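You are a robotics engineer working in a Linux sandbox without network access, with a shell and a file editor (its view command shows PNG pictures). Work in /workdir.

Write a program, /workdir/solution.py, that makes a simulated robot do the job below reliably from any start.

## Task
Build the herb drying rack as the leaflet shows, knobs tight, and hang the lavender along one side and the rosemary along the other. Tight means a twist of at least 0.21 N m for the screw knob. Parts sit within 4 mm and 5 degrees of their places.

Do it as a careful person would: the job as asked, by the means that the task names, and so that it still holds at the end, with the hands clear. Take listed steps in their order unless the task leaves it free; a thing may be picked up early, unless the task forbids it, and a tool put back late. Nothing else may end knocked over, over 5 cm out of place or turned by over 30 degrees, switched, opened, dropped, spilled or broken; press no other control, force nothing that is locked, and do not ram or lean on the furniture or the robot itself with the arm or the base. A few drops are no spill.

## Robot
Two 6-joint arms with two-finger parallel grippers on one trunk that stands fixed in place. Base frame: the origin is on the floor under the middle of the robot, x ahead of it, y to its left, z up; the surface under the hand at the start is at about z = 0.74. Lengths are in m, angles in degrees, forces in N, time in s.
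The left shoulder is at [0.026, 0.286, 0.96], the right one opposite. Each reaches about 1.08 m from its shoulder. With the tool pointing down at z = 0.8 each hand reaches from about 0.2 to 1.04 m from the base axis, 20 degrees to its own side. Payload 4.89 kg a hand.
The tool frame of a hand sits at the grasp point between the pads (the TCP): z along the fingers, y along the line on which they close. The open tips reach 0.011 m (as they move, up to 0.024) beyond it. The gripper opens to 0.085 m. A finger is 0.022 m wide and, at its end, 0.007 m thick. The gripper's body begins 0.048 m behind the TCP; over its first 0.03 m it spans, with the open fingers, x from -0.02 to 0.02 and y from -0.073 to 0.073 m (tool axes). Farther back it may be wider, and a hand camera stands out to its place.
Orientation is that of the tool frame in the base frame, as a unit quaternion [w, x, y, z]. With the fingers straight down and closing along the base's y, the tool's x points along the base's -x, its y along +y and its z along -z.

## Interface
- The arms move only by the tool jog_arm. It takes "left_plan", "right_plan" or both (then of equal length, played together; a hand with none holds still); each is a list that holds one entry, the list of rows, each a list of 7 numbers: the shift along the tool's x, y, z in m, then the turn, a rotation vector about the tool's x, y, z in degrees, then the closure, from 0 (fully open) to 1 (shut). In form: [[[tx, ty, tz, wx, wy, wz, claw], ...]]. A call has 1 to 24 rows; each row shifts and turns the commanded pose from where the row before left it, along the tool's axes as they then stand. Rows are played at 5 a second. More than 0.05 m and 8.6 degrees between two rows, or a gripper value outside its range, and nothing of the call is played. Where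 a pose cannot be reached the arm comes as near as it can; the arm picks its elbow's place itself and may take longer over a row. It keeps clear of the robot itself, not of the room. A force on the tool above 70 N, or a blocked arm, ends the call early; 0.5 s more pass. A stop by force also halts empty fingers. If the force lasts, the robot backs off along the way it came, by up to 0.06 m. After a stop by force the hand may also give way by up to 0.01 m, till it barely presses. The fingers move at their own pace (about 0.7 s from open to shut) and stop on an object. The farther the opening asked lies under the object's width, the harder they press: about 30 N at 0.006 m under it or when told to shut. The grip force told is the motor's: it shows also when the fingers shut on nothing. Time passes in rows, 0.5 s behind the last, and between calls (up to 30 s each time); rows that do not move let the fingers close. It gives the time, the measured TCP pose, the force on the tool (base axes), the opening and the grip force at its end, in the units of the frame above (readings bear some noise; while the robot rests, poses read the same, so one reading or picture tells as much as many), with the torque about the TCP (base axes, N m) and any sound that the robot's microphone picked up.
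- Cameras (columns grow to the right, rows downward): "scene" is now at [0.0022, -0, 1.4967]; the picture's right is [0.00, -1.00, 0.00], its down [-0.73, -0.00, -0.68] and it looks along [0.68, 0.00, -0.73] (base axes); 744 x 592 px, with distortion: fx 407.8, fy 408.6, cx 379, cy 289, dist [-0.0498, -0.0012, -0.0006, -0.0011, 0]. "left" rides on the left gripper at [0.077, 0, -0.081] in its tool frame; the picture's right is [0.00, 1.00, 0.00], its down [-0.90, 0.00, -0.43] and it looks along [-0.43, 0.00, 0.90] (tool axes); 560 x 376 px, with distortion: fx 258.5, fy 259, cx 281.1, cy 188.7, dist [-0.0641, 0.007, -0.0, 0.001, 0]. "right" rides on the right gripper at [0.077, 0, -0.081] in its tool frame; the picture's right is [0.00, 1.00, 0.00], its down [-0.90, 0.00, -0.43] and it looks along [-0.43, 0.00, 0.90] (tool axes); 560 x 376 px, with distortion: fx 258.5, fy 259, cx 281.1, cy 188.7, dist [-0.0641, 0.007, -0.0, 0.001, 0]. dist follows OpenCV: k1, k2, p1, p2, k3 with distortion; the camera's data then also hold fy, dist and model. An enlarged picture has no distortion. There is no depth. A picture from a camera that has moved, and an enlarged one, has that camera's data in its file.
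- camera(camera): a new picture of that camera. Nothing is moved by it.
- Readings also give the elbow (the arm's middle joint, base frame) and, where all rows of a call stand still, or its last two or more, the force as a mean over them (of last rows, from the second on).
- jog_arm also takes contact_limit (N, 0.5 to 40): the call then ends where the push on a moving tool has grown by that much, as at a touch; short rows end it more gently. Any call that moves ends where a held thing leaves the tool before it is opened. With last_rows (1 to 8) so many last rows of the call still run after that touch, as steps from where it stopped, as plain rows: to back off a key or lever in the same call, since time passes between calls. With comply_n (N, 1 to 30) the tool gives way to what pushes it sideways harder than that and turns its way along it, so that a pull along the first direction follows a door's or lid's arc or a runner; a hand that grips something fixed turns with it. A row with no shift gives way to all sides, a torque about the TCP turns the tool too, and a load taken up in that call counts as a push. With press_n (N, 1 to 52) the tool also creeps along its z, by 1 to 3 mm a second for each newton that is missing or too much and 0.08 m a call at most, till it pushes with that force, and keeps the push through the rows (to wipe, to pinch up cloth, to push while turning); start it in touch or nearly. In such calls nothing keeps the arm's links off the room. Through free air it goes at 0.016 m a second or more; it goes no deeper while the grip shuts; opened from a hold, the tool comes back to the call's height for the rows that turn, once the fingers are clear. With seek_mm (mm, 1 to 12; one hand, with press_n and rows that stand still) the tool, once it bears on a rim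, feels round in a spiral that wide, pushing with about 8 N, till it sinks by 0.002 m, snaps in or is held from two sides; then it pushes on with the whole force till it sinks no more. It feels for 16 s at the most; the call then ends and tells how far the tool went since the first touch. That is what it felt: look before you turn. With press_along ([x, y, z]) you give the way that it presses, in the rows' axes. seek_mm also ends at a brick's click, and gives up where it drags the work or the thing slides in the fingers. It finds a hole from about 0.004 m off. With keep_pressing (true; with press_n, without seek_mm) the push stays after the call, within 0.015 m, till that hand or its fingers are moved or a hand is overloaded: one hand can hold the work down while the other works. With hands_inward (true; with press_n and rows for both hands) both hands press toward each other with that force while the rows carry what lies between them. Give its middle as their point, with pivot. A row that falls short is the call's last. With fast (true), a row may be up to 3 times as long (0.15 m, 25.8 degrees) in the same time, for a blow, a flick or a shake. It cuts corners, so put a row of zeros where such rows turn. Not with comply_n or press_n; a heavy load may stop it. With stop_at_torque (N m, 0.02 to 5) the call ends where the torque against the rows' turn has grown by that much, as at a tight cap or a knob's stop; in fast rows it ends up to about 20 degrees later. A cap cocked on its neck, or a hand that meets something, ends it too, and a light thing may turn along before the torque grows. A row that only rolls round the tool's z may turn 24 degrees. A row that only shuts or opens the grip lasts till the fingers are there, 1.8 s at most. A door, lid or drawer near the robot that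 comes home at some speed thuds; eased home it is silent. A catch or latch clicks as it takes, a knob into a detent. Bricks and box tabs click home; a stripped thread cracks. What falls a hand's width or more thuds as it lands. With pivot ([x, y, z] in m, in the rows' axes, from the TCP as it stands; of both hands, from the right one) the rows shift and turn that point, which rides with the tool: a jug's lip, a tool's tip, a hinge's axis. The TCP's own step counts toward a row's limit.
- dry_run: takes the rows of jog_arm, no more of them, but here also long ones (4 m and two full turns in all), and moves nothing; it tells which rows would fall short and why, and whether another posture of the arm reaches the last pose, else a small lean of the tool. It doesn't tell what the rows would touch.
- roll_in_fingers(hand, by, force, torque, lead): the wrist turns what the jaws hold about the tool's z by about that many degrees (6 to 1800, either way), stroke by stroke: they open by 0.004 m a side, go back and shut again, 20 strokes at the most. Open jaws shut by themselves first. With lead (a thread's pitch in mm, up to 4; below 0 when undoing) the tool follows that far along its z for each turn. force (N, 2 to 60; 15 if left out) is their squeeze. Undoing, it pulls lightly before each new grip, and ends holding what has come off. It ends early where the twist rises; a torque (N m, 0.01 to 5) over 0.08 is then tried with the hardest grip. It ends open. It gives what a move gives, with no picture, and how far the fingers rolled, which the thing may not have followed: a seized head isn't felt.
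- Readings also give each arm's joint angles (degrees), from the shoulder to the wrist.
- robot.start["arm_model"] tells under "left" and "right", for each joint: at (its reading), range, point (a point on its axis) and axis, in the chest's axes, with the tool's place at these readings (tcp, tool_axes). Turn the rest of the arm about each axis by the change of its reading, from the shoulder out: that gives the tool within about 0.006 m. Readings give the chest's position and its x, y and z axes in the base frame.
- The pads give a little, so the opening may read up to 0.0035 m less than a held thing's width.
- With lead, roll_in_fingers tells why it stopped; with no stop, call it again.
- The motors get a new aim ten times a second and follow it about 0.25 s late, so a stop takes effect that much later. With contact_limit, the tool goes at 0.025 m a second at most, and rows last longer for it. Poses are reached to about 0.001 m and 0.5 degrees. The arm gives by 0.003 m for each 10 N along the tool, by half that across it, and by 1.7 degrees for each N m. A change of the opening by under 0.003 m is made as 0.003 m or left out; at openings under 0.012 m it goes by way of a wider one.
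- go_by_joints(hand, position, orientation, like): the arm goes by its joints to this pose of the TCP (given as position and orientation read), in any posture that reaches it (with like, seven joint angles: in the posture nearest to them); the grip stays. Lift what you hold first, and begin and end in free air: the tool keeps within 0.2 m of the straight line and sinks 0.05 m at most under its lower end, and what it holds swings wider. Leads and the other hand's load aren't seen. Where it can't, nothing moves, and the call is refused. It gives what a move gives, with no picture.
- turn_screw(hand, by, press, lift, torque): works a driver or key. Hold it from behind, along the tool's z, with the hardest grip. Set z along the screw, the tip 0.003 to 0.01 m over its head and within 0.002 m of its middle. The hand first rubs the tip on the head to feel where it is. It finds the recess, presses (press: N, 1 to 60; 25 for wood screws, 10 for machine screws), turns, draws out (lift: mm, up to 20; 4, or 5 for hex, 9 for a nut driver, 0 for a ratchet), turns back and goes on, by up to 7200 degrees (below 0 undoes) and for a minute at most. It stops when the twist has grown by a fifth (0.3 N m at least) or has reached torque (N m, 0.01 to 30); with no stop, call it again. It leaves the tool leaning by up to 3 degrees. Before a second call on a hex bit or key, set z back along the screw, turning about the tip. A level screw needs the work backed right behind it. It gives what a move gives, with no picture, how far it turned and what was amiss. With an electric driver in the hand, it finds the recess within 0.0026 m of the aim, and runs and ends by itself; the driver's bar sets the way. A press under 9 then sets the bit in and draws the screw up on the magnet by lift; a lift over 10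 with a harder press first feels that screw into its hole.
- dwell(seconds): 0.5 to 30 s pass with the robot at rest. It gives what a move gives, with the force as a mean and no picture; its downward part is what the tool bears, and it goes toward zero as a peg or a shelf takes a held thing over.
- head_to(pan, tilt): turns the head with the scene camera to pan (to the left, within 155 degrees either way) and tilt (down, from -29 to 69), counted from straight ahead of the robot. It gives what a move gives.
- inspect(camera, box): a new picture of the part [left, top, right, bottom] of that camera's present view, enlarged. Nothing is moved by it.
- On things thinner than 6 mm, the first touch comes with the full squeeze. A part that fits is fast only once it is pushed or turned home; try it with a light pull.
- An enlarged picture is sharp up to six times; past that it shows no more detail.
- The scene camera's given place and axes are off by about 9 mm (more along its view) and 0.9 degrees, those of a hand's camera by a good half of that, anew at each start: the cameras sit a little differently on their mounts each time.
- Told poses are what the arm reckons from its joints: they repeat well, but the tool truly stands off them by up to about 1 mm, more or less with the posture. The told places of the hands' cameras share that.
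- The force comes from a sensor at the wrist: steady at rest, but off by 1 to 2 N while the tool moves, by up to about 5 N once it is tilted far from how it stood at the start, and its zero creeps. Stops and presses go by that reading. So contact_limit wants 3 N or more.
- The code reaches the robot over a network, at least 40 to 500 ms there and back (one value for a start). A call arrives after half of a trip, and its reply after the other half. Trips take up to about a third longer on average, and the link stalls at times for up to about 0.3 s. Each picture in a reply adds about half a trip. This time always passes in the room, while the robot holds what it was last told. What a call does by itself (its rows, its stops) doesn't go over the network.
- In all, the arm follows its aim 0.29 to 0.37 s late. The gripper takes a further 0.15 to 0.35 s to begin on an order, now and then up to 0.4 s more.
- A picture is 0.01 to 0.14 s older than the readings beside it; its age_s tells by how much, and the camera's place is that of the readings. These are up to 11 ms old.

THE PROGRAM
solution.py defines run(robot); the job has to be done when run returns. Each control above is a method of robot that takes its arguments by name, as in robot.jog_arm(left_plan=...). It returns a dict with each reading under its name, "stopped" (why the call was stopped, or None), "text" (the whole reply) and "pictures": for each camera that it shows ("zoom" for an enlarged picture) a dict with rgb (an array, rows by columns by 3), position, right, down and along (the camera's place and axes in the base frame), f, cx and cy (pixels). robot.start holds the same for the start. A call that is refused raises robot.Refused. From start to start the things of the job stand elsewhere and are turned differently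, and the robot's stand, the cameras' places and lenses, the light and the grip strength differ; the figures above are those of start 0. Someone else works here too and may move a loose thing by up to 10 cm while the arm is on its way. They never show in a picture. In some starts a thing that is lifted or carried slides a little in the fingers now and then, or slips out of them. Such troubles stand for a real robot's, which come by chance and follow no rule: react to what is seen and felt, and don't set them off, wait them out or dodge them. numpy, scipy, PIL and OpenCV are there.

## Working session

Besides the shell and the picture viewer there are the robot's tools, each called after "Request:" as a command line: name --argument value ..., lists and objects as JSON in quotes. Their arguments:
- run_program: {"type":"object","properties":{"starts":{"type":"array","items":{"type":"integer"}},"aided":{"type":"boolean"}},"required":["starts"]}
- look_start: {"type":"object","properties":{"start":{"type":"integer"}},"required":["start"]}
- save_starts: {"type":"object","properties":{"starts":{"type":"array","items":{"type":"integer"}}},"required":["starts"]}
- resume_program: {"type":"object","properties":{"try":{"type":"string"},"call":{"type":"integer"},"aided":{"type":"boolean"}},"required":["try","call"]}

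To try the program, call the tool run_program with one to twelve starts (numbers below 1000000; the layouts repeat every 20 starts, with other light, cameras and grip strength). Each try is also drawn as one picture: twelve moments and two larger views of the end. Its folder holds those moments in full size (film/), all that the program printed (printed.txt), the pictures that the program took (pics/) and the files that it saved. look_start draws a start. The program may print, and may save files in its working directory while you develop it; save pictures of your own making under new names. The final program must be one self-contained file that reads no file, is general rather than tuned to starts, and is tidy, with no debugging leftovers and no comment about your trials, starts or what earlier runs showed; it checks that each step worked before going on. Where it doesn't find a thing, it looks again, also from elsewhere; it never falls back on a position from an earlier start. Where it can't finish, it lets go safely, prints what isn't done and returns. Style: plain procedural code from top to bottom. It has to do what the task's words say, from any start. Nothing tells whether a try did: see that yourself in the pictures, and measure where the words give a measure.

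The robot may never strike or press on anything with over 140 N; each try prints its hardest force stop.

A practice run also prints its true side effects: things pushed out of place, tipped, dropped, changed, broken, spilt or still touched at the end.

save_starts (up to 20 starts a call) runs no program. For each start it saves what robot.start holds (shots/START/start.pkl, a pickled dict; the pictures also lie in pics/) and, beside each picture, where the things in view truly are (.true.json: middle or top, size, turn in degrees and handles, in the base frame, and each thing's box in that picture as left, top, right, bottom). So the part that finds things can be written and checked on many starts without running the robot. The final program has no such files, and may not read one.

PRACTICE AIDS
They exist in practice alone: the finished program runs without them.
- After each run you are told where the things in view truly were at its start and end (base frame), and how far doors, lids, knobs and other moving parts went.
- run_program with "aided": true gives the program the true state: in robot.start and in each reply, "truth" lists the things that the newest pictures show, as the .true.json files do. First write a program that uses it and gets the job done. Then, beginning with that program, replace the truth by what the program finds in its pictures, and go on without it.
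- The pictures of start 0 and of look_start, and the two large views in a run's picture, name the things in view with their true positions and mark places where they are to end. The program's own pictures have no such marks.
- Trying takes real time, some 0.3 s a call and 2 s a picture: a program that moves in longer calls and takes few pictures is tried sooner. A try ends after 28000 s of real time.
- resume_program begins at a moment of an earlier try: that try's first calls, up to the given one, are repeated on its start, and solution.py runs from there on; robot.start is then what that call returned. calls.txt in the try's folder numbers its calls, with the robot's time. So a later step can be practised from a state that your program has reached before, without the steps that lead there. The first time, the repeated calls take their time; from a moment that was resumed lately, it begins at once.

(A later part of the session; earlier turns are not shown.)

```bash
cd /workdir; ls; wc -l src/*.py; cat final.sh mk.sh; ls runs | tail -5
```

```text
__pycache__
dev
final.sh
mk.sh
mont.py
pics
runs
shots
solution.py
src
start0
sub.py
tab.py
   81 src/a_head.py
  227 src/b_motion.py
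  343 src/c_vision.py
  136 src/d_finding.py
 1063 src/e_steps.py
   21 src/x_exp.py
   48 src/x_head.py
   41 src/z_debug.py
 1960 total
#!/bin/bash
# final.sh: the build without logging
cd /workdir/src; cat a_head.py b_motion.py c_vision.py d_finding.py e_steps.py | grep -v '#DBG$' > ../solution.py; python3 -m py_compile ../solution.py; python3 ../dev/names.py
#!/bin/bash
# mk.sh [extra]: debug build
cd /workdir/src; cat a_head.py b_motion.py c_vision.py d_finding.py e_steps.py z_debug.py ${1:+x_head.py} $1 > ../solution.py; python3 -m py_compile ../solution.py
066_start147
066_start148
066_start149
066_start150
066_start151
```

```bash
cd /workdir; cat src/a_head.py src/b_motion.py
```

```text
"""Builds the herb drying rack and hangs the herbs on it.

The left hand builds the rack.  The right hand lifts each bunch by the lower end of its collar, and the left hand
takes it over by the upper end and hangs it.  Parts are found by their colour, then measured by fitting their edges.
Lengths are in m and angles in degrees.  Heights of parts count from the part's own top unless a name says otherwise.
"""
import re

import cv2
import numpy as np
from scipy.optimize import least_squares
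from scipy.spatial.transform import Rotation

# The robot.
HANDS = ("left", "right")
OPEN = 0.085
UP = np.array([0.0, 0.0, 1.0])
SHOULDERS = {"left": np.array([0.06, 0.42, 0.96]), "right": np.array([0.06, -0.42, 0.96])}
WRIST, WRIST_REACH, WRIST_YAW, RACK_REACH = 0.24, 0.905, 155, 0.85
CAMERA_PLACE = np.array([0.077, 0.0, -0.0812])
CAMERA_AXES = np.array([[0.0, 1.0, 0.0], [-0.90226, 0.0, -0.4312], [-0.4312, 0.0, 0.90226]])
MOUNT_SPREADS = [0.004, 0.004, 0.004, 0.4, 0.4, 0.4]
# Balls that cover the gripper's body, the wrist and the camera: x, y, z in the tool's frame, and the radius.
HAND_BALLS = [(0, -0.036, -0.06, 0.028), (0, 0.036, -0.06, 0.028), (0, 0, -0.1, 0.043), (0, 0, -0.15, 0.045),
              (0, 0, -0.2, 0.055), (0, 0, -0.25, 0.07), (0.045, 0, -0.11, 0.035), (0.085, 0, -0.1, 0.035)]

# The table's rough height and the stretch of it that is searched, and the parts.
TABLE, TABLE_LOW, TABLE_HIGH = 0.74, (0.3, -0.65), (1.05, 0.8)
TRAY_FLOOR, LEAFLET_BEHIND_TRAY, LEAFLET_BESIDE_MIDDLE, LEAFLET_SLOPE, LEAFLET_HEIGHT = 0.004, 0.012, -0.03, 0.25, 0.3
BASE_SIZE = (0.310, 0.120, 0.030)
RECESS_AT, RECESS_DEPTH = 0.055, 0.004
SOCKET_AT, SOCKET_DEPTH = 0.126, 0.0235
DISH_SIZE = (0.100, 0.058, 0.018)
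POST_SIDE, POST_LENGTH, STUD_LENGTH = 0.022, 0.186, 0.0235
RAIL_SIZE = (0.284, 0.058, 0.012)
SLOTS_AT, POCKET_AT, POCKET_DEPTH = (-0.0615, -0.0135, 0.0345, 0.0825), 0.016, 0.003
KNOB_HEIGHT, BOSS_HEIGHT, BOSS_RADIUS, KNOB_TORQUE, TIGHT_ENOUGH = 0.021, 0.004, 0.008, 0.3, 0.225
COLLAR_RADIUS, COLLAR_LENGTH, NECK_RADIUS, BUNCH_LENGTH = 0.0099, 0.018, 0.0043, 0.143
# The force with which a bunch is held, so that two hands at once do not crush it, and the openings that may be asked
# for that.  Asked for a wider one, the jaws may overlook the collar and drive on to that opening.
GENTLE_FORCE, GENTLE_OPENINGS, JAW_STIFFNESS = 9.0, (0.0143, 0.0156), 4500
HERBS, LONG = ("lavender", "rosemary"), ("dish", "post", "rail")
# The names of small parts while they lie on their side, and of those that stand on their head.
LYING = {"knob": "lying knob", "lavender": "lavender", "rosemary": "rosemary"}
STANDING, UPTURNED = "standing bunch", "upturned knob"
# The tool's axes in the frame of a lying part that it takes from above.
ACROSS = np.array([[0.0, 0.0, -1.0], [0.0, -1.0, 0.0], [-1.0, 0.0, 0.0]])
# A part is lowered to this far under its place at the most.  One that gets under the second height has missed its seat.
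LOWEST, MISSED = -0.009, -0.006

# For each kind of part: the middle and the half sizes of its box, and how wide it is between the fingers.
EXTENTS = {"base": ((0, 0, -0.015), (0.155, 0.06, 0.015)), "dish": ((0, 0, -0.009), (0.05, 0.029, 0.009)),
           "post": ((0, 0, -0.081), (0.011, 0.011, 0.105)), "rail": ((0, 0, -0.006), (0.142, 0.029, 0.006)),
           "knob": ((0, 0, -0.0105), (0.014, 0.014, 0.0105)), "lying post": ((0, 0, -0.011), (0.093, 0.011, 0.011)),
           **{herb: ((0, 0, -0.072), (0.016, 0.016, 0.072)) for herb in HERBS}}
EXTENTS["lying knob"] = EXTENTS[UPTURNED] = EXTENTS["knob"]
WIDTHS = {"dish": 0.058, "post": 0.022, "rail": 0.058, "knob": 0.0275, "lavender": 0.0194, "rosemary": 0.0194,
          "lying post": 0.022, "lying knob": 0.0275, UPTURNED: 2 * BOSS_RADIUS}
# How far the left hand's finger tips reach down each part.
DEPTHS = {"dish": 0.012, "post": 0.035, "rail": 0.0095, "knob": 0.0165, "lavender": 0.0095, "rosemary": 0.0095,
          "lying post": 0.018}

# Colours as hue, width of hue, least strength and least brightness; the cell size of views from above.
COLOURS = {"brown": (-38, 22, 0.12, 25), "wood": (-65, 16, 0.22, 45), "green": (-125, 34, 0.12, 0),
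           "purple": (72, 28, 0.2, 0), "blue": (133, 30, 0.12, 0), "glossy brown": (-28, 36, 0.09, 25)}
CELL = 0.0025
# The least colour score with which a part counts as seen from close by.
LEAST_SCORES = {"base": 0.1, "dish": 0.26, "post": 0.2, "rail": 0.1, "knob": 0.36, "lavender": 0.26, "rosemary": 0.26,
                "lying post": 0.25, "lying knob": 0.28}

# What is known while the program runs: the robot, its last reply, each hand's aim, the cameras' errors, the parts.
S = {}


class Trouble(Exception):
    """A step did not work out this time."""


class Missing(Exception):
    """A step cannot be done."""


# ---------------------------------------------------------------------------------------------------------- geometry
# A pose is a pair: a place and a matrix of axes.

def turn(vector):
    """The rotation by a rotation vector."""
    return cv2.Rodrigues(np.radians(np.asarray(vector, float)))[0]


def turn_between(a, b):
    """The rotation vector, in the axes a, that turns them into the axes b."""
    return Rotation.from_matrix(a.T @ b).as_rotvec(degrees=True)


def flat(x, y, z, yaw):
    return np.array([x, y, z]), turn([0, 0, yaw])


def down(yaw):
    """Tool axes with the fingers down; at yaw 0 they close along y and the camera is on the robot's side."""
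    return turn([0, 0, yaw]) @ np.diag([-1.0, 1.0, -1.0])


def yaw_of(axes):
    return np.degrees(np.arctan2(-axes[0, 1], axes[1, 1]))


def lean_of(axes):
    return np.degrees(np.arccos(min(1.0, abs(axes[2, 2]))))


def fold(angle, period, middle=0.0):
    return (angle - middle + period / 2) % period - period / 2 + middle


def at(pose, points):
    """Points given in a pose's own frame, seen from outside."""
    return np.asarray(points, float) @ pose[1].T + pose[0]


def within(pose, points):
    return (np.asarray(points, float) - pose[0]) @ pose[1]


def chain(a, b):
    return at(a, b[0]), a[1] @ b[1]


def inverse(pose):
    return -pose[0] @ pose[1], pose[1].T


def nudged(pose, change):
    """The pose shifted along and turned about its own axes."""
    return chain(pose, (change[:3], turn(change[3:6])))


def corners(middle, half):
    return np.asarray(middle) + np.array([[a, b, c] for a in (-1, 1) for b in (-1, 1) for c in (-1, 1)]) * half


def gap(a, b):
    """The level distance between two places."""
    return float(np.hypot(a[0] - b[0], a[1] - b[1]))


# ------------------------------------------------------------------------------------------------------------ motion

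def told_tool(hand):
    w, x, y, z = S["reply"][hand + "_orientation"]
    return np.array(S["reply"][hand + "_position"]), Rotation.from_quat([x, y, z, w]).as_matrix()


def tool(hand):
    """The tool's pose, made to agree with the pose of its camera in the newest picture."""
    place, axes = told_tool(hand)
    shift, twist = S["bias"][hand]
    return place + shift, twist @ axes


def opening(hand):
    return S["reply"][hand + "_grip_width"]


def squeeze(hand):
    return S["reply"][hand + "_gripper_force"]


def push(hand):
    """The force against the finger tips."""
    return -np.array(S["reply"][hand + "_wrist_force"]) @ tool(hand)[1][:, 2]


def tip_reach(width):
    """How far the finger tips reach beyond the tool's point at this opening."""
    return np.sqrt(0.0568 ** 2 - (width / 2 - 0.0055) ** 2) - 0.0324


def tilt_and_yaw(axes):
    """A tool's axes as a tilt about a level axis and a yaw that lies inside the wrist's range."""
    pivot = np.cross(-UP, axes[:, 2])
    tilt = pivot / max(np.linalg.norm(pivot), 1e-9) * np.degrees(np.arccos(np.clip(-axes[2, 2], -1, 1)))
    return np.r_[tilt[:2], fold(yaw_of(turn(-tilt) @ axes), 360, -20)]


def poses_between(start, goal, step):
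    """Poses along the way from the start to the goal, at most a step apart."""
    first, last = (np.r_[place, tilt_and_yaw(axes)] for place, axes in (start, goal))
    way = last - first
    count = np.ceil(max(np.linalg.norm(way[:3]) / step, np.linalg.norm(way[3:]) / min(7.0, 400 * step), 1))
    return [(np.array([x, y, z]), turn([tilt_x, tilt_y, 0]) @ down(yaw))
            for x, y, z, tilt_x, tilt_y, yaw in np.linspace(first, last, int(count) + 1)[1:]]


def rows_through(hand, goals, step):
    """Rows from the hand's aim through the goals."""
    poses = [S["aim"][hand]]
    for goal in goals:
        poses += poses_between(poses[-1], goal, step)
    return [[*within(a, b[0]), *turn_between(a[1], b[1])] for a, b in zip(poses, poses[1:])]


def play(plans, **options):
    """Plays rows of six numbers for one hand or both.  Tells whether they ran to their end."""
    count = max(len(rows) for rows in plans.values())
    for first in range(0, count, 24):
        part = {hand: (rows + [[0.0] * 6] * count)[first:min(count, first + 24)] for hand, rows in plans.items()}
        S["reply"] = S["robot"].jog_arm(**options, **{
            hand + "_plan": [[[float(v) for v in row] + [S["claw"][hand]] for row in rows]]
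            for hand, rows in part.items()})
        for hand, rows in part.items():
            aim = S["aim"][hand]
            for row in rows:
                aim = nudged(aim, np.array(row))
            error = np.r_[within(aim, tool(hand)[0]), turn_between(aim[1], tool(hand)[1])]
            lost = S["reply"]["stopped"] or "press_n" in options
            S["aim"][hand] = tool(hand) if lost else nudged(aim, 0.25 * error * (np.abs(rows).max() > 0))
            log_move(hand, options)  #DBG
        if S["reply"]["stopped"]:
            return False
    return True


def set_opening(hand, width):
    S["claw"][hand] = float(np.clip(1 - width / OPEN, 0, 1))


def move(hand, *poses, width=None, step=0.045):
    """Goes through the poses in free air."""
    if width is not None:
        set_opening(hand, width)
    if not play({hand: rows_through(hand, poses, step) + [[0.0] * 6]}):
        S["knocks"] += "force" in S["reply"]["stopped"]
        raise (Trouble if S["knocks"] < 3 else Missing)(f"the {hand} hand was stopped: {S['reply']['stopped']}")
    if np.linalg.norm(tool(hand)[0] - poses[-1][0]) > 0.006:
        raise Trouble(f"the {hand} hand fell short of its goal")


def feel(hand, *poses, limit=4.0, step=0.005):
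    """Goes slowly through the poses.  Tells whether it met something on the way."""
    return not play({hand: rows_through(hand, poses, step)}, contact_limit=limit)


def grip(hand, width):
    set_opening(hand, width)
    play({hand: [[0.0] * 6]})
    return opening(hand)


def raised(pose, by):
    return pose[0] + by * UP, pose[1]


def drawn_back(pose, by):
    return pose[0] - by * pose[1][:, 2], pose[1]


def at_height(pose, z):
    return np.array([pose[0][0], pose[0][1], z]), pose[1]


def reachable(hand, pose):
    return np.linalg.norm(pose[0] - WRIST * pose[1][:, 2] - SHOULDERS[hand]) < WRIST_REACH


def leaned(hand, pose):
    """The pose, leaned outward as far as the arm needs in order to reach it."""
    out = (pose[0] - SHOULDERS[hand]) * [1, 1, 0]
    for angle in range(40):
        axes = turn(angle * np.cross(out, UP) / np.linalg.norm(out)) @ pose[1]
        if reachable(hand, (pose[0], axes)):
            return pose[0], axes
    raise Trouble(f"a place is out of the {hand} arm's reach")


def clearance(pose, width):
    """How far a hand at this pose stays from the leaflet, from the rack and from the space under the rack."""
    balls = np.array(HAND_BALLS + [(0, s * (width / 2 + out), z, radius) for s in (-1, 1) for out, z, radius in (
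        (0.002, tip_reach(width) - 0.011, 0.01), (0.012, -0.025, 0.016))])
    places, (tray, half) = at(pose, balls[:, :3]), S["tray"]
    heights = places[:, 2] - S["table"]
    leaflet = tray[0][0] + half[0] + LEAFLET_BEHIND_TRAY + LEAFLET_SLOPE * heights
    beside = places[:, 1] - tray[0][1] - LEAFLET_BESIDE_MIDDLE
    room = [np.max([leaflet - places[:, 0], heights - LEAFLET_HEIGHT, beside], 0)]
    for (kind, _), part in [*S["placed"].items()] + [(("base", 0), S["base"])] * bool(S["base"]):
        middle, half = EXTENTS[kind]
        local = within(part, places) - middle
        room.append(np.linalg.norm(np.maximum(np.c_[np.abs(local[:, :2]), local[:, 2]] - half, 0), axis=1))
    return (np.array(room) - balls[:, 3]).min()


def travel(hand, goal, height, width=None):
    """Goes up, across at no less than the height over the table, and down to the goal."""
    z = S["table"] + height
    poses = [at_height(pose, z) for pose in (S["aim"][hand], goal) if pose[0][2] < z - 0.002]
    move(hand, *[leaned(hand, pose) for pose in poses + [goal]], width=width)


def park(*hands):
    """Takes the hands up and aside, out of the scene camera's view."""
    plans = {}
    for hand in hands:
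        goal = np.array([0.4, 0.5 * np.sign(SHOULDERS[hand][1]), S["table"] + 0.41]), down(0)
        start = at_height(S["aim"][hand], max(S["aim"][hand][0][2], S["table"] + 0.3))
        plans[hand] = rows_through(hand, [leaned(hand, start), goal], 0.045) + [[0.0] * 6]
    play(plans)
```

```bash
cd /workdir; cat src/d_finding.py
```

```text
# ---------------------------------------------------------------------------------------------------- finding by colour

def chroma(rgb):
    """Each pixel's tint as a complex number: how much redder, and how much bluer, than green it is."""
    logs = np.log(cv2.GaussianBlur(rgb.astype(np.float32), (0, 0), 0.8) + 6)
    return logs[..., 0] - logs[..., 1] + 1j * (logs[..., 2] - logs[..., 1])


def grey_point(shot):
    """The tint that the grey table top has in one of the first pictures."""
    pic = {"pose": pose_of(shot), "rgb": shot["rgb"], "f": shot["f"], "middle": np.array([shot["cx"], shot["cy"]])}
    grid = plan_grid((0.45, TABLE_LOW[1]), TABLE_HIGH)[::3, ::3].reshape(-1, 2)
    points = np.c_[grid, np.full(len(grid), TABLE)]
    column, row = project(pic, points[in_view(pic, points)]).astype(int).T
    light = shot["rgb"].max(2)[row, column]
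    tint = chroma(shot["rgb"])[row, column][light >= np.median(light)]
    grey = np.median(tint.real) + 1j * np.median(tint.imag)
    for radius in (0.2, 0.12, 0.08):
        grey = tint[np.abs(tint - grey) < radius].mean()
    return grey


def colour_map(pic, name):
    """How well each pixel matches a colour, from 0 to 1."""
    if name not in pic:
        tint, light = chroma(pic["rgb"]) - S["grey"][pic["camera"]], pic["rgb"].max(2).astype(float)
        if name == "pale":
            match = np.clip((0.22 - np.abs(tint)) / 0.08, 0, 1) * np.clip((light - 40) / 20, 0, 1)
        else:
            hue, width, least, darkest = COLOURS[name]
            match = np.clip(2 - 2 * np.abs(fold(np.angle(tint, deg=True) - hue, 360)) / width, 0, 1)
            match *= np.clip((np.abs(tint) - least) / 0.08, 0, 1) * np.clip((light - darkest) / 15, 0, 1)
        pic[name] = match.astype(np.float32)
    return pic[name]


def plan_grid(low, high):
    return np.stack(np.meshgrid(*(np.arange(a, b, CELL) for a, b in zip(low[:2], high[:2])), indexing="ij"), -1)


def plan_view(pic, colour, grid, z):
    """The colour as seen from straight above, for what lies at the height z.

    What is out of view, or hidden by parts that are in their places, counts a half.  Things may lie on the dishes.
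    """
    points = np.dstack([grid, np.full(grid.shape[:2], z)])
    blur = 0.4 * CELL * pic["f"] / max(pic["pose"][0][2] - z, 0.05)
    if colour == "edge":
        logs = cv2.GaussianBlur(np.log(pic["rgb"].max(2).astype(np.float32) + 10), (0, 0), blur + 0.6)
        slope = np.hypot(*np.gradient(sample(logs, project(pic, points))))
        view = np.clip(cv2.dilate(slope, np.ones((3, 3))) / 0.02 - 1, 0, 1)
    else:
        view = sample(cv2.GaussianBlur(colour_map(pic, colour), (0, 0), blur), project(pic, points))
    rack = covered(pic, [at(pose, corners(*EXTENTS[kind])) for (kind, _), pose in S["placed"].items()
                         if kind != "dish" or colour in ("pale", "edge")])
    return np.where(in_view(pic, points) & (sample(rack, project(pic, points)) == 0), view, 0.5).astype(np.float32)


def patch(half_x, half_y, x=0.0, y=0.0):
    cells = plan_grid((-half_x, -half_y), (half_x, half_y)).reshape(-1, 2)
    return cells - cells.mean(0) + [x, y]


def sides(half_x, half_y, width):
    """Four strips around a rectangle."""
    return [strip for s in (-1, 1) for strip in (patch(half_x, width / 2, 0, s * (half_y + width / 2)),
                                                 patch(width / 2, half_y, s * (half_x + width / 2), 0))]


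def pattern(kind):
    """A part's looks, and the yaws to try.

    The looks are layers of (colour, height over the support, weight, points); at a weight under 0 the colour is absent.
    With two heights, the colour counts where it is seen at both: that is the footprint of an upright box.
    """
    if kind in ("base", "rail"):
        colour, z, weight, (x, y, _) = {"base": ("glossy brown", (0.0, BASE_SIZE[2]), -1, BASE_SIZE),
                                        "rail": ("wood", RAIL_SIZE[2] / 2, -0.65, RAIL_SIZE)}[kind]
        return ([(colour, z, 1, patch(x / 4, y / 2, s * x / 4)) for s in (-1, 1)]
                + [(colour, z, weight, strip) for strip in sides(x / 2 + 0.003, y / 2 + 0.003, 0.012)],
                range(0, 180, 4))
    if kind == "dish":
        return ([("pale", 0.012, 1, patch(0.046, 0.025)), ("edge", 0.004, -0.4, patch(0.03, 0.01)),
                 ("pale", 0.012, -0.5, np.concatenate(sides(0.053, 0.033, 0.007)))]
                + [("edge", 0.016, 1, strip) for strip in sides(0.048, 0.027, 0.003)]), range(0, 180, 6)
    if kind == "lying post":
        return ([("wood", 0.018, 1, patch(0.042, 0.007, s * 0.045)) for s in (-1, 1)]
                + [("wood", 0.018, -1, strip) for strip in sides(0.1, 0.018, 0.008)]), range(0, 180, 3)
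    if kind == "lying knob":
        return [("blue", 0.012, -1, patch(0.009, 0.009)), ("brown", 0.012, 1, patch(0.012, 0.012)),
                ("brown", 0.012, -1, np.concatenate(sides(0.019, 0.019, 0.007)))], [180]
    if kind == "knob":
        return ([("brown", 0.012, 1, patch(0.008, 0.008)), ("wood", 0.012, -1, patch(0.016, 0.016))]
                + [("brown", 0.012, -1, strip) for strip in sides(0.019, 0.019, 0.007)]), [0]
    if kind == "post":
        return ([("wood", z, 1, patch(0.008, 0.008)) for z in (0.01, 0.07, 0.13, 0.183)]
                + [("wood", z, -1, np.concatenate(sides(h, h, 0.007))) for z, h in ((0, 0.02), (0.186, 0.014))]), [0]
    head, other = ("purple", "green") if kind == "lavender" else ("green", "purple")
    return ([("wood", 0.01, 1, patch(0.008, 0.003, 0.009, s * 0.005)) for s in (-1, 1)]
            + [("wood", 0.01, -1, patch(0.004, 0.008, -0.008)), ("green", 0.01, -1, patch(0.005, 0.003, -0.011)),
               ("pale", 0.011, -1, patch(0.008, 0.002, 0.03)), ("pale", 0.012, -1, patch(0.03, 0.003, 0.07)),
               ("wood", 0.01, -1, np.concatenate([patch(0.012, 0.003, 0.034, s * 0.01) for s in (-1, 1)])),
               (head, 0.014, 1, patch(0.014, 0.008, 0.112)),
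               (other, 0.014, -1, patch(0.014, 0.008, 0.112))]), range(0, 360, 4)


def search(pic, kind, low, high, floor):
    """The places between low and high where the picture shows such a part, as (score, x, y, yaw), the best first."""
    layers, yaws = pattern(kind)
    size = int(max(np.linalg.norm(points, axis=1).max() for *_, points in layers) / CELL) + 2
    grid = plan_grid(np.array(low[:2]) - size * CELL, np.array(high[:2]) + size * CELL)
    views = {(colour, z): np.min([plan_view(pic, colour, grid, height) for height in floor + np.ravel(z)], 0)
             for colour, z in {layer[:2] for layer in layers}}
    best, best_yaw = np.zeros(grid.shape[:2]), np.zeros(grid.shape[:2])
    for yaw in yaws:
        score = 1.0
        for colour, z, weight, points in layers:
            cells = np.rint(points @ turn([0, 0, yaw])[:2, :2].T / CELL).astype(int)
            first = np.minimum(cells.min(0), 0)
            kernel = np.zeros(np.maximum(cells.max(0), 0) - first + 1, np.float32)
            np.add.at(kernel, tuple((cells - first).T), 1 / len(points))
            share = cv2.filter2D(views[colour, z], -1, kernel, anchor=(int(-first[1]), int(-first[0])))
            score = score * ((weight < 0) + weight * share)
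        best_yaw[score > best] = yaw
        best = np.maximum(best, score)
    best, best_yaw, grid = (a[size:-size, size:-size] for a in (best, best_yaw, grid))
    found, apart = [], {"base": 0.1, "rail": 0.1, "dish": 0.05, "post": 0.05, "lying post": 0.05}.get(kind, 0.024)
    while best.max() > 0.1 and len(found) < 10:
        cell = np.unravel_index(best.argmax(), best.shape)
        found.append((best[cell], *grid[cell], best_yaw[cell]))
        best[np.linalg.norm(grid - grid[cell], axis=2) < apart] = 0
    return found
```

```bash
cd /workdir; cat src/c_vision.py
```

```text
# ---------------------------------------------------------------------------------------------------------- pictures

def pose_of(shot):
    u, _, vt = np.linalg.svd(np.array([shot["right"], shot["down"], shot["along"]]).T)
    return np.array(shot["position"]), u @ vt


def look(camera, points=None):
    """An undistorted picture, enlarged so that it just shows the points."""
    lens = S["lens"][camera]
    height, width = lens["rgb"].shape[:2]
    box = np.array([0, 0, width, height])
    if points is not None:
        told = S["scene"] if camera == "scene" else chain(tool(camera), (CAMERA_PLACE, CAMERA_AXES.T))
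        seen = within(nudged(told, S["error"][camera]), np.reshape(points, (-1, 3)))
        xy = np.clip(seen[:, :2] / np.maximum(seen[:, 2:], 0.02), -1.3, 1.3)
        uv = xy * (1 + lens["dist"][0] * (xy ** 2).sum(1, keepdims=True)) * lens["f"] + [lens["cx"], lens["cy"]]
        size = box[2:] * np.clip(((np.ptp(uv, axis=0) + 8) / box[2:]).max(), 1 / 6, 1)
        corner = np.clip((uv.min(0) + uv.max(0) - size) / 2, 0, box[2:] - size)
        box = np.r_[corner, corner + size]
    reply = S["robot"].inspect(camera=camera, box=[int(round(v)) for v in box])
    log_truth(reply)  #DBG
    shot = reply["pictures"]["zoom"]
    pic = {"camera": camera, "told": pose_of(shot), "rgb": shot["rgb"], "f": shot["f"],
           "middle": np.array([shot["cx"], shot["cy"]])}
    pic["pose"] = nudged(pic["told"], S["error"][camera])
    if camera == "scene":
        S["scene"] = pic["told"]
    else:
        pic["tool"] = chain(pic["told"], inverse((CAMERA_PLACE, CAMERA_AXES.T)))
        pic["opening"] = opening(camera)
        place, axes = told_tool(camera)
        S["bias"][camera] = pic["tool"][0] - place, pic["tool"][1] @ axes.T
    log_pic(pic)  #DBG
    return pic


def project(pic, points, pose=None):
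    seen = within(pose or pic["pose"], points)
    return seen[..., :2] / np.maximum(seen[..., 2:], 1e-3) * pic["f"] + pic["middle"]


def sample(image, uv):
    uv = uv.astype(np.float32)
    return cv2.remap(image, uv[..., 0], uv[..., 1], cv2.INTER_LINEAR, borderMode=cv2.BORDER_REPLICATE)


def covered(pic, bodies):
    """A mask of what lies behind these bodies, each given by points that span it."""
    mask = np.zeros(pic["rgb"].shape[:2], np.uint8)
    for points in bodies:
        cv2.fillConvexPoly(mask, cv2.convexHull(project(pic, points).clip(-5000, 5000).astype(np.int32)), 1)
    return cv2.dilate(mask, np.ones((5, 5)))


def in_view(pic, points, past_fingers=True):
    """Which of the points lie in the picture and are not hidden by the camera's own gripper or by what it holds."""
    uv = project(pic, points)
    seen = ((uv > 3) & (uv < np.array(pic["rgb"].shape[1::-1]) - 4)).all(-1)
    if "held" in pic:
        seen &= sample(pic["held"], uv[None])[0] == 0
    if "tool" in pic and past_fingers:
        eye, local = within(pic["tool"], pic["pose"][0]), within(pic["tool"], points)
        half, tip = pic["opening"] / 2, tip_reach(pic["opening"])
        slant = (half - 0.0055) / (tip + 0.0324)
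        for x in (0.018, 0.011, 0.0, -0.011):
            share = (eye[0] - x) / np.maximum(eye[0] - local[..., 0], 1e-6)
            y = np.abs(eye[1] + share * (local[..., 1] - eye[1])) - half
            back = tip - eye[2] - share * (local[..., 2] - eye[2])
            finger = (x < 0.012) & (back > -0.001) & (y > 0.0005) & (y < 0.009 + 0.4 * back)
            linkage = (back > 0.033) & (y > -0.0005 - slant * (back - 0.036)) & (y < back - 0.008)
            seen &= ~((share < 1) & (finger | linkage))
    return seen


# ------------------------------------------------------------------------------------------------------ edge fitting
# An outline is an array of short strokes, each a pair of points on an edge of the part.

def line(a, b, count, trim=0.1):
    a, b = np.array(a, float), np.array(b, float)
    points = a + (b - a) * np.linspace(trim, 1 - trim, count)[:, None]
    return np.stack([points, points + (b - a) / np.linalg.norm(b - a) * 1e-4], 1)


def ring(middle, radius, count, first=0.0, last=360.0):
    angles = np.radians(first + (last - first) * (np.arange(count)[:, None] + 0.5) / count + [0, 0.5])
    return middle + radius * np.stack([np.cos(angles), np.sin(angles), 0 * angles], -1)


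def frame(middle, half_x, half_y, count_x, count_y, trim=0.1):
    ends = middle + np.array([[-1, -1, 0], [1, -1, 0], [1, 1, 0], [-1, 1, 0], [-1, -1, 0]]) * [half_x, half_y, 0]
    return np.concatenate([line(ends[k], ends[k + 1], (count_x, count_y)[k % 2], trim) for k in range(4)])


def flanks(eye, radius, top, bottom, count):
    """The two lines where an upright cylinder turns out of sight."""
    away = np.arctan2(eye[1], eye[0])
    spread = np.arccos(min(1.0, radius / max(np.hypot(eye[0], eye[1]), 1e-6)))
    feet = [radius * np.array([np.cos(away + s * spread), np.sin(away + s * spread), 0]) for s in (-1, 1)]
    return np.concatenate([line(foot + top * UP, foot + bottom * UP, count) for foot in feet])


def edges_near(pic, strokes, normals, reach):
    """The offsets, in pixels along each stroke's normal, and the strengths of the likeliest edges near it."""
    if "smooth" not in pic:
        pic["smooth"] = cv2.GaussianBlur(12 * np.sqrt(pic["rgb"].astype(np.float32) + 4), (0, 0), 0.9)
    steps = np.arange(-np.ceil(reach) - 1.5, np.ceil(reach) + 1.6, 0.5)
    across = strokes[:, :1] + normals[:, None] * steps[:, None]
    along = normals[:, None, ::-1] * [1, -1]
    profile = np.mean([sample(pic["smooth"], across + k * along) for k in (-3, -1, 1, 3)], 0)
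    slope = np.linalg.norm(profile[:, 2:] - profile[:, :-2], axis=2)
    a, b, c = slope[:, :-2], slope[:, 1:-1], slope[:, 2:]
    strength = ((b > a) & (b >= c) & (b > 1.6)) * b / (b + 5)
    offset = steps[2:-2] + np.clip(0.25 * (a - c) / np.minimum(a - 2 * b + c, -1e-6), -0.5, 0.5)
    likeliest = np.argsort(-strength * np.exp(-(steps[2:-2] / reach) ** 2), axis=1)[:, :10]
    return np.take_along_axis(offset, likeliest, 1), np.take_along_axis(strength, likeliest, 1)


def matches(offsets, strengths, shifts, width=1.0):
    """How well each stroke, once it is shifted, matches each of the edges near it."""
    return strengths / (1 + ((offsets - shifts[..., None]) / (1.5 * width)) ** 2) ** 2


def best_of_many(offsets, strengths, slopes, gain):
    """Scatters guesses widely, then ever more narrowly around the best of them.  Gives the very best."""
    dice, count = np.random.default_rng(0), slopes.shape[1]
    guesses = np.r_[np.zeros((1, count)), 1.3 * dice.normal(size=(1500, count))]
    offsets, strengths = offsets.astype(np.float32), strengths.astype(np.float32)
    for width in (3.0, 2.2, 1.6, 1.2, 1.0):
        match = matches(offsets, strengths, (guesses @ slopes.T).astype(np.float32), width).max(2)
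        best = guesses[np.argsort(0.5 * (guesses ** 2).sum(1) - gain * match.sum(1))[:40]]
        scatter = np.linalg.cholesky(np.linalg.inv(slopes.T @ slopes / len(slopes) / width ** 2 + np.eye(count)))
        guesses = np.r_[best, np.repeat(best, 14, 0) + 0.7 * dice.normal(size=(560, count)) @ scatter.T]
    return best[0]


def fit_edges(pics, model, spreads, past_fingers=True):
    """Finds the numbers, each expected within its spread of zero, that lay a model's outlines on the pictures' edges.

    model(numbers) gives for each picture the outline and the camera's pose.  Gives the numbers, their support (the
    share of the visible strokes that lie on an edge, in the worst picture), and a merit by which fits are compared.
    """
    spreads, numbers = np.array(spreads, float), np.zeros(len(spreads))
    for wide in (True, False, False):
        steps = np.r_[[0 * numbers], np.eye(len(numbers)) / 50]
        found, models = [], [model((numbers + step) * spreads) for step in steps]
        for pic, shapes in zip(pics, zip(*models)):
            (outline, pose), (uv, *moved) = shapes[0], [project(pic, *shape) for shape in shapes]
            normals = (uv[:, 1] - uv[:, 0])[:, ::-1] * [-1, 1]
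            normals /= np.linalg.norm(normals, axis=1, keepdims=True) + 1e-12
            slopes = 50 * ((np.array(moved) - uv)[:, :, 0] * normals).sum(2).T
            noise = 0.4 + 0.00015 * pic["f"] / np.median(np.linalg.norm(outline[:, 0] - pose[0], axis=1))
            reach = np.clip(3 * np.percentile(np.linalg.norm(slopes, axis=1), 90) * wide, 2 + 4 * noise, 90)
            offsets, strengths = edges_near(pic, uv, normals, reach)
            seen = in_view({**pic, "pose": pose}, outline[:, 0], past_fingers)
            found.append((offsets / noise, strengths * seen[:, None], slopes / noise, seen))
        offsets, strengths, slopes, seen = (np.concatenate(part) for part in zip(*found))
        gain, rows = min(1.0, 40 / max(seen.sum(), 1)), np.arange(len(seen))
        change = best_of_many(offsets, strengths, slopes, 1.5 * gain) if wide else 0 * numbers
        for _ in range(4):
            match = matches(offsets, strengths, slopes @ change)
            nearest = rows, match.argmax(1)
            weighted = slopes.T * 1.5 * gain * match[nearest]
            change = np.linalg.solve(weighted @ slopes + np.eye(len(numbers)), weighted @ offsets[nearest] - numbers)
        numbers = numbers + change
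    on_edge = ((np.abs(offsets - (slopes @ change)[:, None]) < 1.6) & (strengths > 0)).any(1)
    merit = (match[nearest].sum() - 0.3 * seen.sum()) * min(1.0, 40 / len(seen)) * 1.5 - 0.5 * numbers @ numbers
    log_fit(pics, [project(pic, *shape) for pic, shape in zip(pics, model(numbers * spreads))], on_edge, seen)  #DBG
    shares = np.split(on_edge, np.cumsum([len(entry[3]) for entry in found])[:-1])
    return numbers * spreads, min(hit.sum() / max(entry[3].sum(), 12) for hit, entry in zip(shares, found)), merit


def fit_part(pics, outline, starts, spreads):
    """The pose of a part that fits the pictures best, sought near each of the starts, and the share on its edges.

    outline(eye) is the part's outline as seen from a place in its own frame.
    """
    def fit(pose, spreads):
        shapes = [outline(within(pose, pic["pose"][0])) for pic in pics]
        change, support, merit = fit_edges(
            pics, lambda v: [(at(nudged(pose, v), shape), pic["pose"]) for shape, pic in zip(shapes, pics)], spreads)
        return nudged(pose, change), support, merit

    fits = [fit(start, spreads) for start in starts]
    part, support, merit = max([fits[0][:2] + (fits[0][2] + 1,)] + fits[1:], key=lambda fit: fit[2])
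    log_job(pics, outline, starts, spreads, part, support, merit)  #DBG
    return part, support


def around(pose, *steps):
    """The pose nudged by all combinations of the steps, given for each of its six freedoms; the least nudge first."""
    changes = np.stack(np.meshgrid(*steps, *[[0]] * (6 - len(steps))), -1).reshape(-1, 6)
    order = np.linalg.norm(changes * [1, 1, 1, 0.001, 0.001, 0.001], axis=1).argsort()
    return [nudged(pose, change) for change in changes[order]]


def lying(shift, spin):
    """Spreads for a part that rests flat at a known height."""
    return [shift, shift, 0.0003, 0.05, 0.05, spin]


# ---------------------------------------------------------------------------------------------- outlines of the parts

def pad_outline(width):
    half, tip, strokes = width / 2, tip_reach(width), []
    slant = np.array([0.066, tip + 0.081]) / np.hypot(0.066, tip + 0.081)
    crest_x, crest_z = 0.006 + 0.005 * slant[1], tip - 0.005 + 0.005 * slant[0]
    for inner, rubber, outer in np.outer((-1, 1), half + np.array([0, 0.0015, 0.0065])):
        strokes += [line((-0.006, inner, tip), (0.006, inner, tip), 10),
                    line((-0.011, inner, tip - 0.005), (-0.011, inner, tip - 0.022), 10),
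                    line((0.011, outer, tip - 0.005), (0.011, outer, tip - 0.0375), 10),
                    line((0.011, rubber, tip - 0.005), (0.011, rubber, tip - 0.0375), 8),
                    line((crest_x, inner, crest_z), (crest_x, outer, crest_z), 8, 0.2),
                    line((0.011, rubber, tip - 0.0375), (0.011, outer, tip - 0.0375), 5, 0.2)]
    return np.concatenate(strokes)


def box_outline(eye, size, top, foot, rounding, counts):
    """For each side of a box its foot where the side faces the eye, and else its top."""
    half, strokes = np.array(size) / 2, []
    for axis, side in ((0, -1), (0, 1), (1, -1), (1, 1)):
        out, along = side * np.eye(3)[axis], np.eye(3)[1 - axis] * (half[1 - axis] - rounding)
        middle = out * half[axis] + UP * (foot if eye @ out - half[axis] > 0.02 * eye[2] else top)
        strokes.append(line(middle - along, middle + along, counts[axis], 0.03))
    return np.concatenate(strokes)


def base_outline(eye):
    """The sides, and the sockets and recesses that are still empty."""
    strokes = [box_outline(eye, BASE_SIZE, 0.0, foot, 0.002, (9, 13)) for foot in (0.0, -BASE_SIZE[2])]
    for side in (-1, 1):
        if ("post", side) not in S["placed"]:
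            strokes.append(frame((side * SOCKET_AT, 0, 0), 0.0113, 0.0113, 5, 5, 0.15))
        if ("dish", side) not in S["placed"]:
            strokes.append(frame((side * RECESS_AT, 0, 0), 0.0513, 0.0303, 8, 5))
    return np.concatenate(strokes)


def dish_outline(eye):
    if eye[2] < 0:
        under = other_side("dish")
        return at(under, box_outline(within(under, eye), DISH_SIZE, -0.002, -DISH_SIZE[2], 0.007, (12, 16)))
    return box_outline(eye, DISH_SIZE, -0.0004, 0.004 - DISH_SIZE[2], 0.007, (12, 16))


def post_outline(eye):
    """The top and the two long edges that bound the shaft; the origin is the middle of the wooden top."""
    half = POST_SIDE / 2
    feet = np.array([[-1, -1, 0], [1, -1, 0], [1, 1, 0], [-1, 1, 0]]) * (half - 0.0002)
    bearing = fold(np.degrees(np.arctan2(feet[:, 1] - eye[1], feet[:, 0] - eye[0])), 360,
                   np.degrees(np.arctan2(-eye[1], -eye[0])))
    strokes = [frame((0, 0, -0.0003), half - 0.0002, half - 0.0002, 6, 6, 0.15), stud_outline(eye)]
    if np.hypot(eye[0], eye[1]) > 0.03:
        strokes += [line(foot, foot - 0.15 * UP, 12, 0.03) for foot in feet[[bearing.argmin(), bearing.argmax()]]]
    return np.concatenate(strokes)


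def stud_outline(eye):
    """The tip, and the flanks down to where the rail begins; the origin is that of the post."""
    away = np.degrees(np.arctan2(eye[1], eye[0]))
    return np.concatenate([ring(STUD_LENGTH * UP, 0.002, 6, away + 135, away + 225),
                           ring(STUD_LENGTH * UP, 0.002, 4, away - 60, away + 60),
                           flanks(eye, 0.003, STUD_LENGTH - 0.001, RAIL_SIZE[2] + 0.001, 6)])


def held_post_outline(eye):
    """What the hand's camera, on the post's -x side, sees of it between and below the fingers."""
    half = POST_SIDE / 2 - 0.0002
    strokes = [line((x, -0.009, z), (x, 0.009, z), 12, 0) for x, z in (
        (half, -0.0003), (-half, -0.0003), (-half, 0.0012 - POST_LENGTH))]
    strokes += [line((-half, y, -0.045), (-half, y, 0.01 - POST_LENGTH), 10, 0) for y in (-half, half)]
    return np.concatenate(strokes + [stud_outline(eye), ring(STUD_LENGTH * UP, 0.002, 8)])


def rail_outline(eye):
    """The face that is toward the eye, with the holes and the slots.  Only the top has pockets around the slots."""
    length, half = RAIL_SIZE[0] / 2, RAIL_SIZE[1] / 2
    notches = [(0.006, 0.0096, -POCKET_DEPTH, 2), (0.011, 0.005, 0, 4)] if eye[2] > 0 else [(0.006, 0.0096, 0, 3)]
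    strokes = []
    for s in (-1, 1):
        stops = sorted([-length, length] + [s * x + t for x in SLOTS_AT for t in (-0.006, 0.006)])
        strokes += [line((s * length, -half, 0), (s * length, half, 0), 8), ring((s * SOCKET_AT, 0, 0), 0.00375, 12)]
        strokes += [line((a, s * half, 0), (b, s * half, 0), 6) for a, b in zip(stops[::2], stops[1::2])]
        for x in s * np.array(SLOTS_AT):
            for wide, y, z, count in notches:
                strokes.append(line((x - wide, s * y, z), (x + wide, s * y, z), count, 0.6 / count))
                strokes += [line((x + t, s * y, z), (x + t, s * 0.027, z), 3, 0.2) for t in (-wide, wide)]
    return np.concatenate(strokes) - RAIL_SIZE[2] * UP * (eye[2] <= 0)


def rail_end_outline(side):
    """An outline of just one end of the rail, with the hole for the stud."""
    def outline(eye):
        ends = frame((side * (RAIL_SIZE[0] / 2 - 0.022), 0, 0), 0.022, RAIL_SIZE[1] / 2, 12, 12, 0.04)
        return np.concatenate([ends[side * ends[:, 0, 0] > RAIL_SIZE[0] / 2 - 0.043],
                               ring((side * SOCKET_AT, 0, 0), 0.00375, 8)])
    return outline


def knob_outline(eye):
    """The edge of the top, and those stretches of the belly and of the foot that face the eye."""
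    away, slant = np.degrees(np.arctan2(eye[1], eye[0])), max(np.hypot(eye[0], eye[1]) / abs(eye[2]), 0.1)
    belly, foot = np.degrees(np.arccos([-0.1 / slant, 0.1 / slant]))
    return np.concatenate([ring(-0.0017 * UP, 0.0127, 24), ring(-0.006 * UP, 0.0136, 16, away - belly, away + belly),
                           ring(-0.017 * UP, 0.0132, int(foot / 6), away - foot, away + foot)])


def fallen_knob_outline(eye):
    """Seen from below, the foot and the brass boss with its hole.  From the side, the flanks and the near rims."""
    away, foot = np.degrees(np.arctan2(eye[1], eye[0])), BOSS_HEIGHT - KNOB_HEIGHT
    if -eye[2] > np.hypot(eye[0], eye[1]):
        return np.concatenate([ring(foot * UP, 0.0132, 20), ring(-KNOB_HEIGHT * UP, BOSS_RADIUS, 16),
                               ring(-KNOB_HEIGHT * UP, 0.003, 10)])
    return np.concatenate([flanks(eye, 0.0136, -0.005, foot, 6), flanks(eye, BOSS_RADIUS, foot, -KNOB_HEIGHT, 3),
                           ring(foot * UP, 0.0132, 12, away - 75, away + 75),
                           ring(-KNOB_HEIGHT * UP, BOSS_RADIUS, 8, away - 70, away + 70),
                           ring(-0.0017 * UP, 0.0127, 12, away - 75, away + 75)])


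def lying_post_outline(eye):
    """The shaft, along x; the origin is the middle of the face that is up."""
    return box_outline(eye, (POST_LENGTH, POST_SIDE), 0.0, -POST_SIDE, 0.001, (6, 16))


def collar_outline(eye):
    """The collar's upper half; the origin is the middle of the collar's end, and the herbs lie along -z."""
    away = np.degrees(np.arctan2(eye[1], eye[0]))
    strokes = [ring(0 * UP, COLLAR_RADIUS, 12, away - 75, away + 75)]
    if eye[2] > 0:
        strokes.append(ring(0 * UP, COLLAR_RADIUS, 16, away + 90, away + 270))
    if np.hypot(eye[0], eye[1]) > 0.03:
        strokes.append(flanks(eye, COLLAR_RADIUS, 0, -COLLAR_LENGTH * 0.6, 6))
    return np.concatenate(strokes)


def bunch_outline(eye):
    """The collar and the neck."""
    away, end = np.degrees(np.arctan2(eye[1], eye[0])), -COLLAR_LENGTH
    strokes = [collar_outline(eye), ring(end * UP, COLLAR_RADIUS - 0.0003, 12, away - 75, away + 75),
               flanks(eye, NECK_RADIUS, end - 0.014, end - 0.03, 8)]
    if eye[2] < end:
        strokes += [ring(end * UP, COLLAR_RADIUS - 0.0003, 5, away + a, away + a + 45) for a in (100, 215)]
    return np.concatenate(strokes)
```

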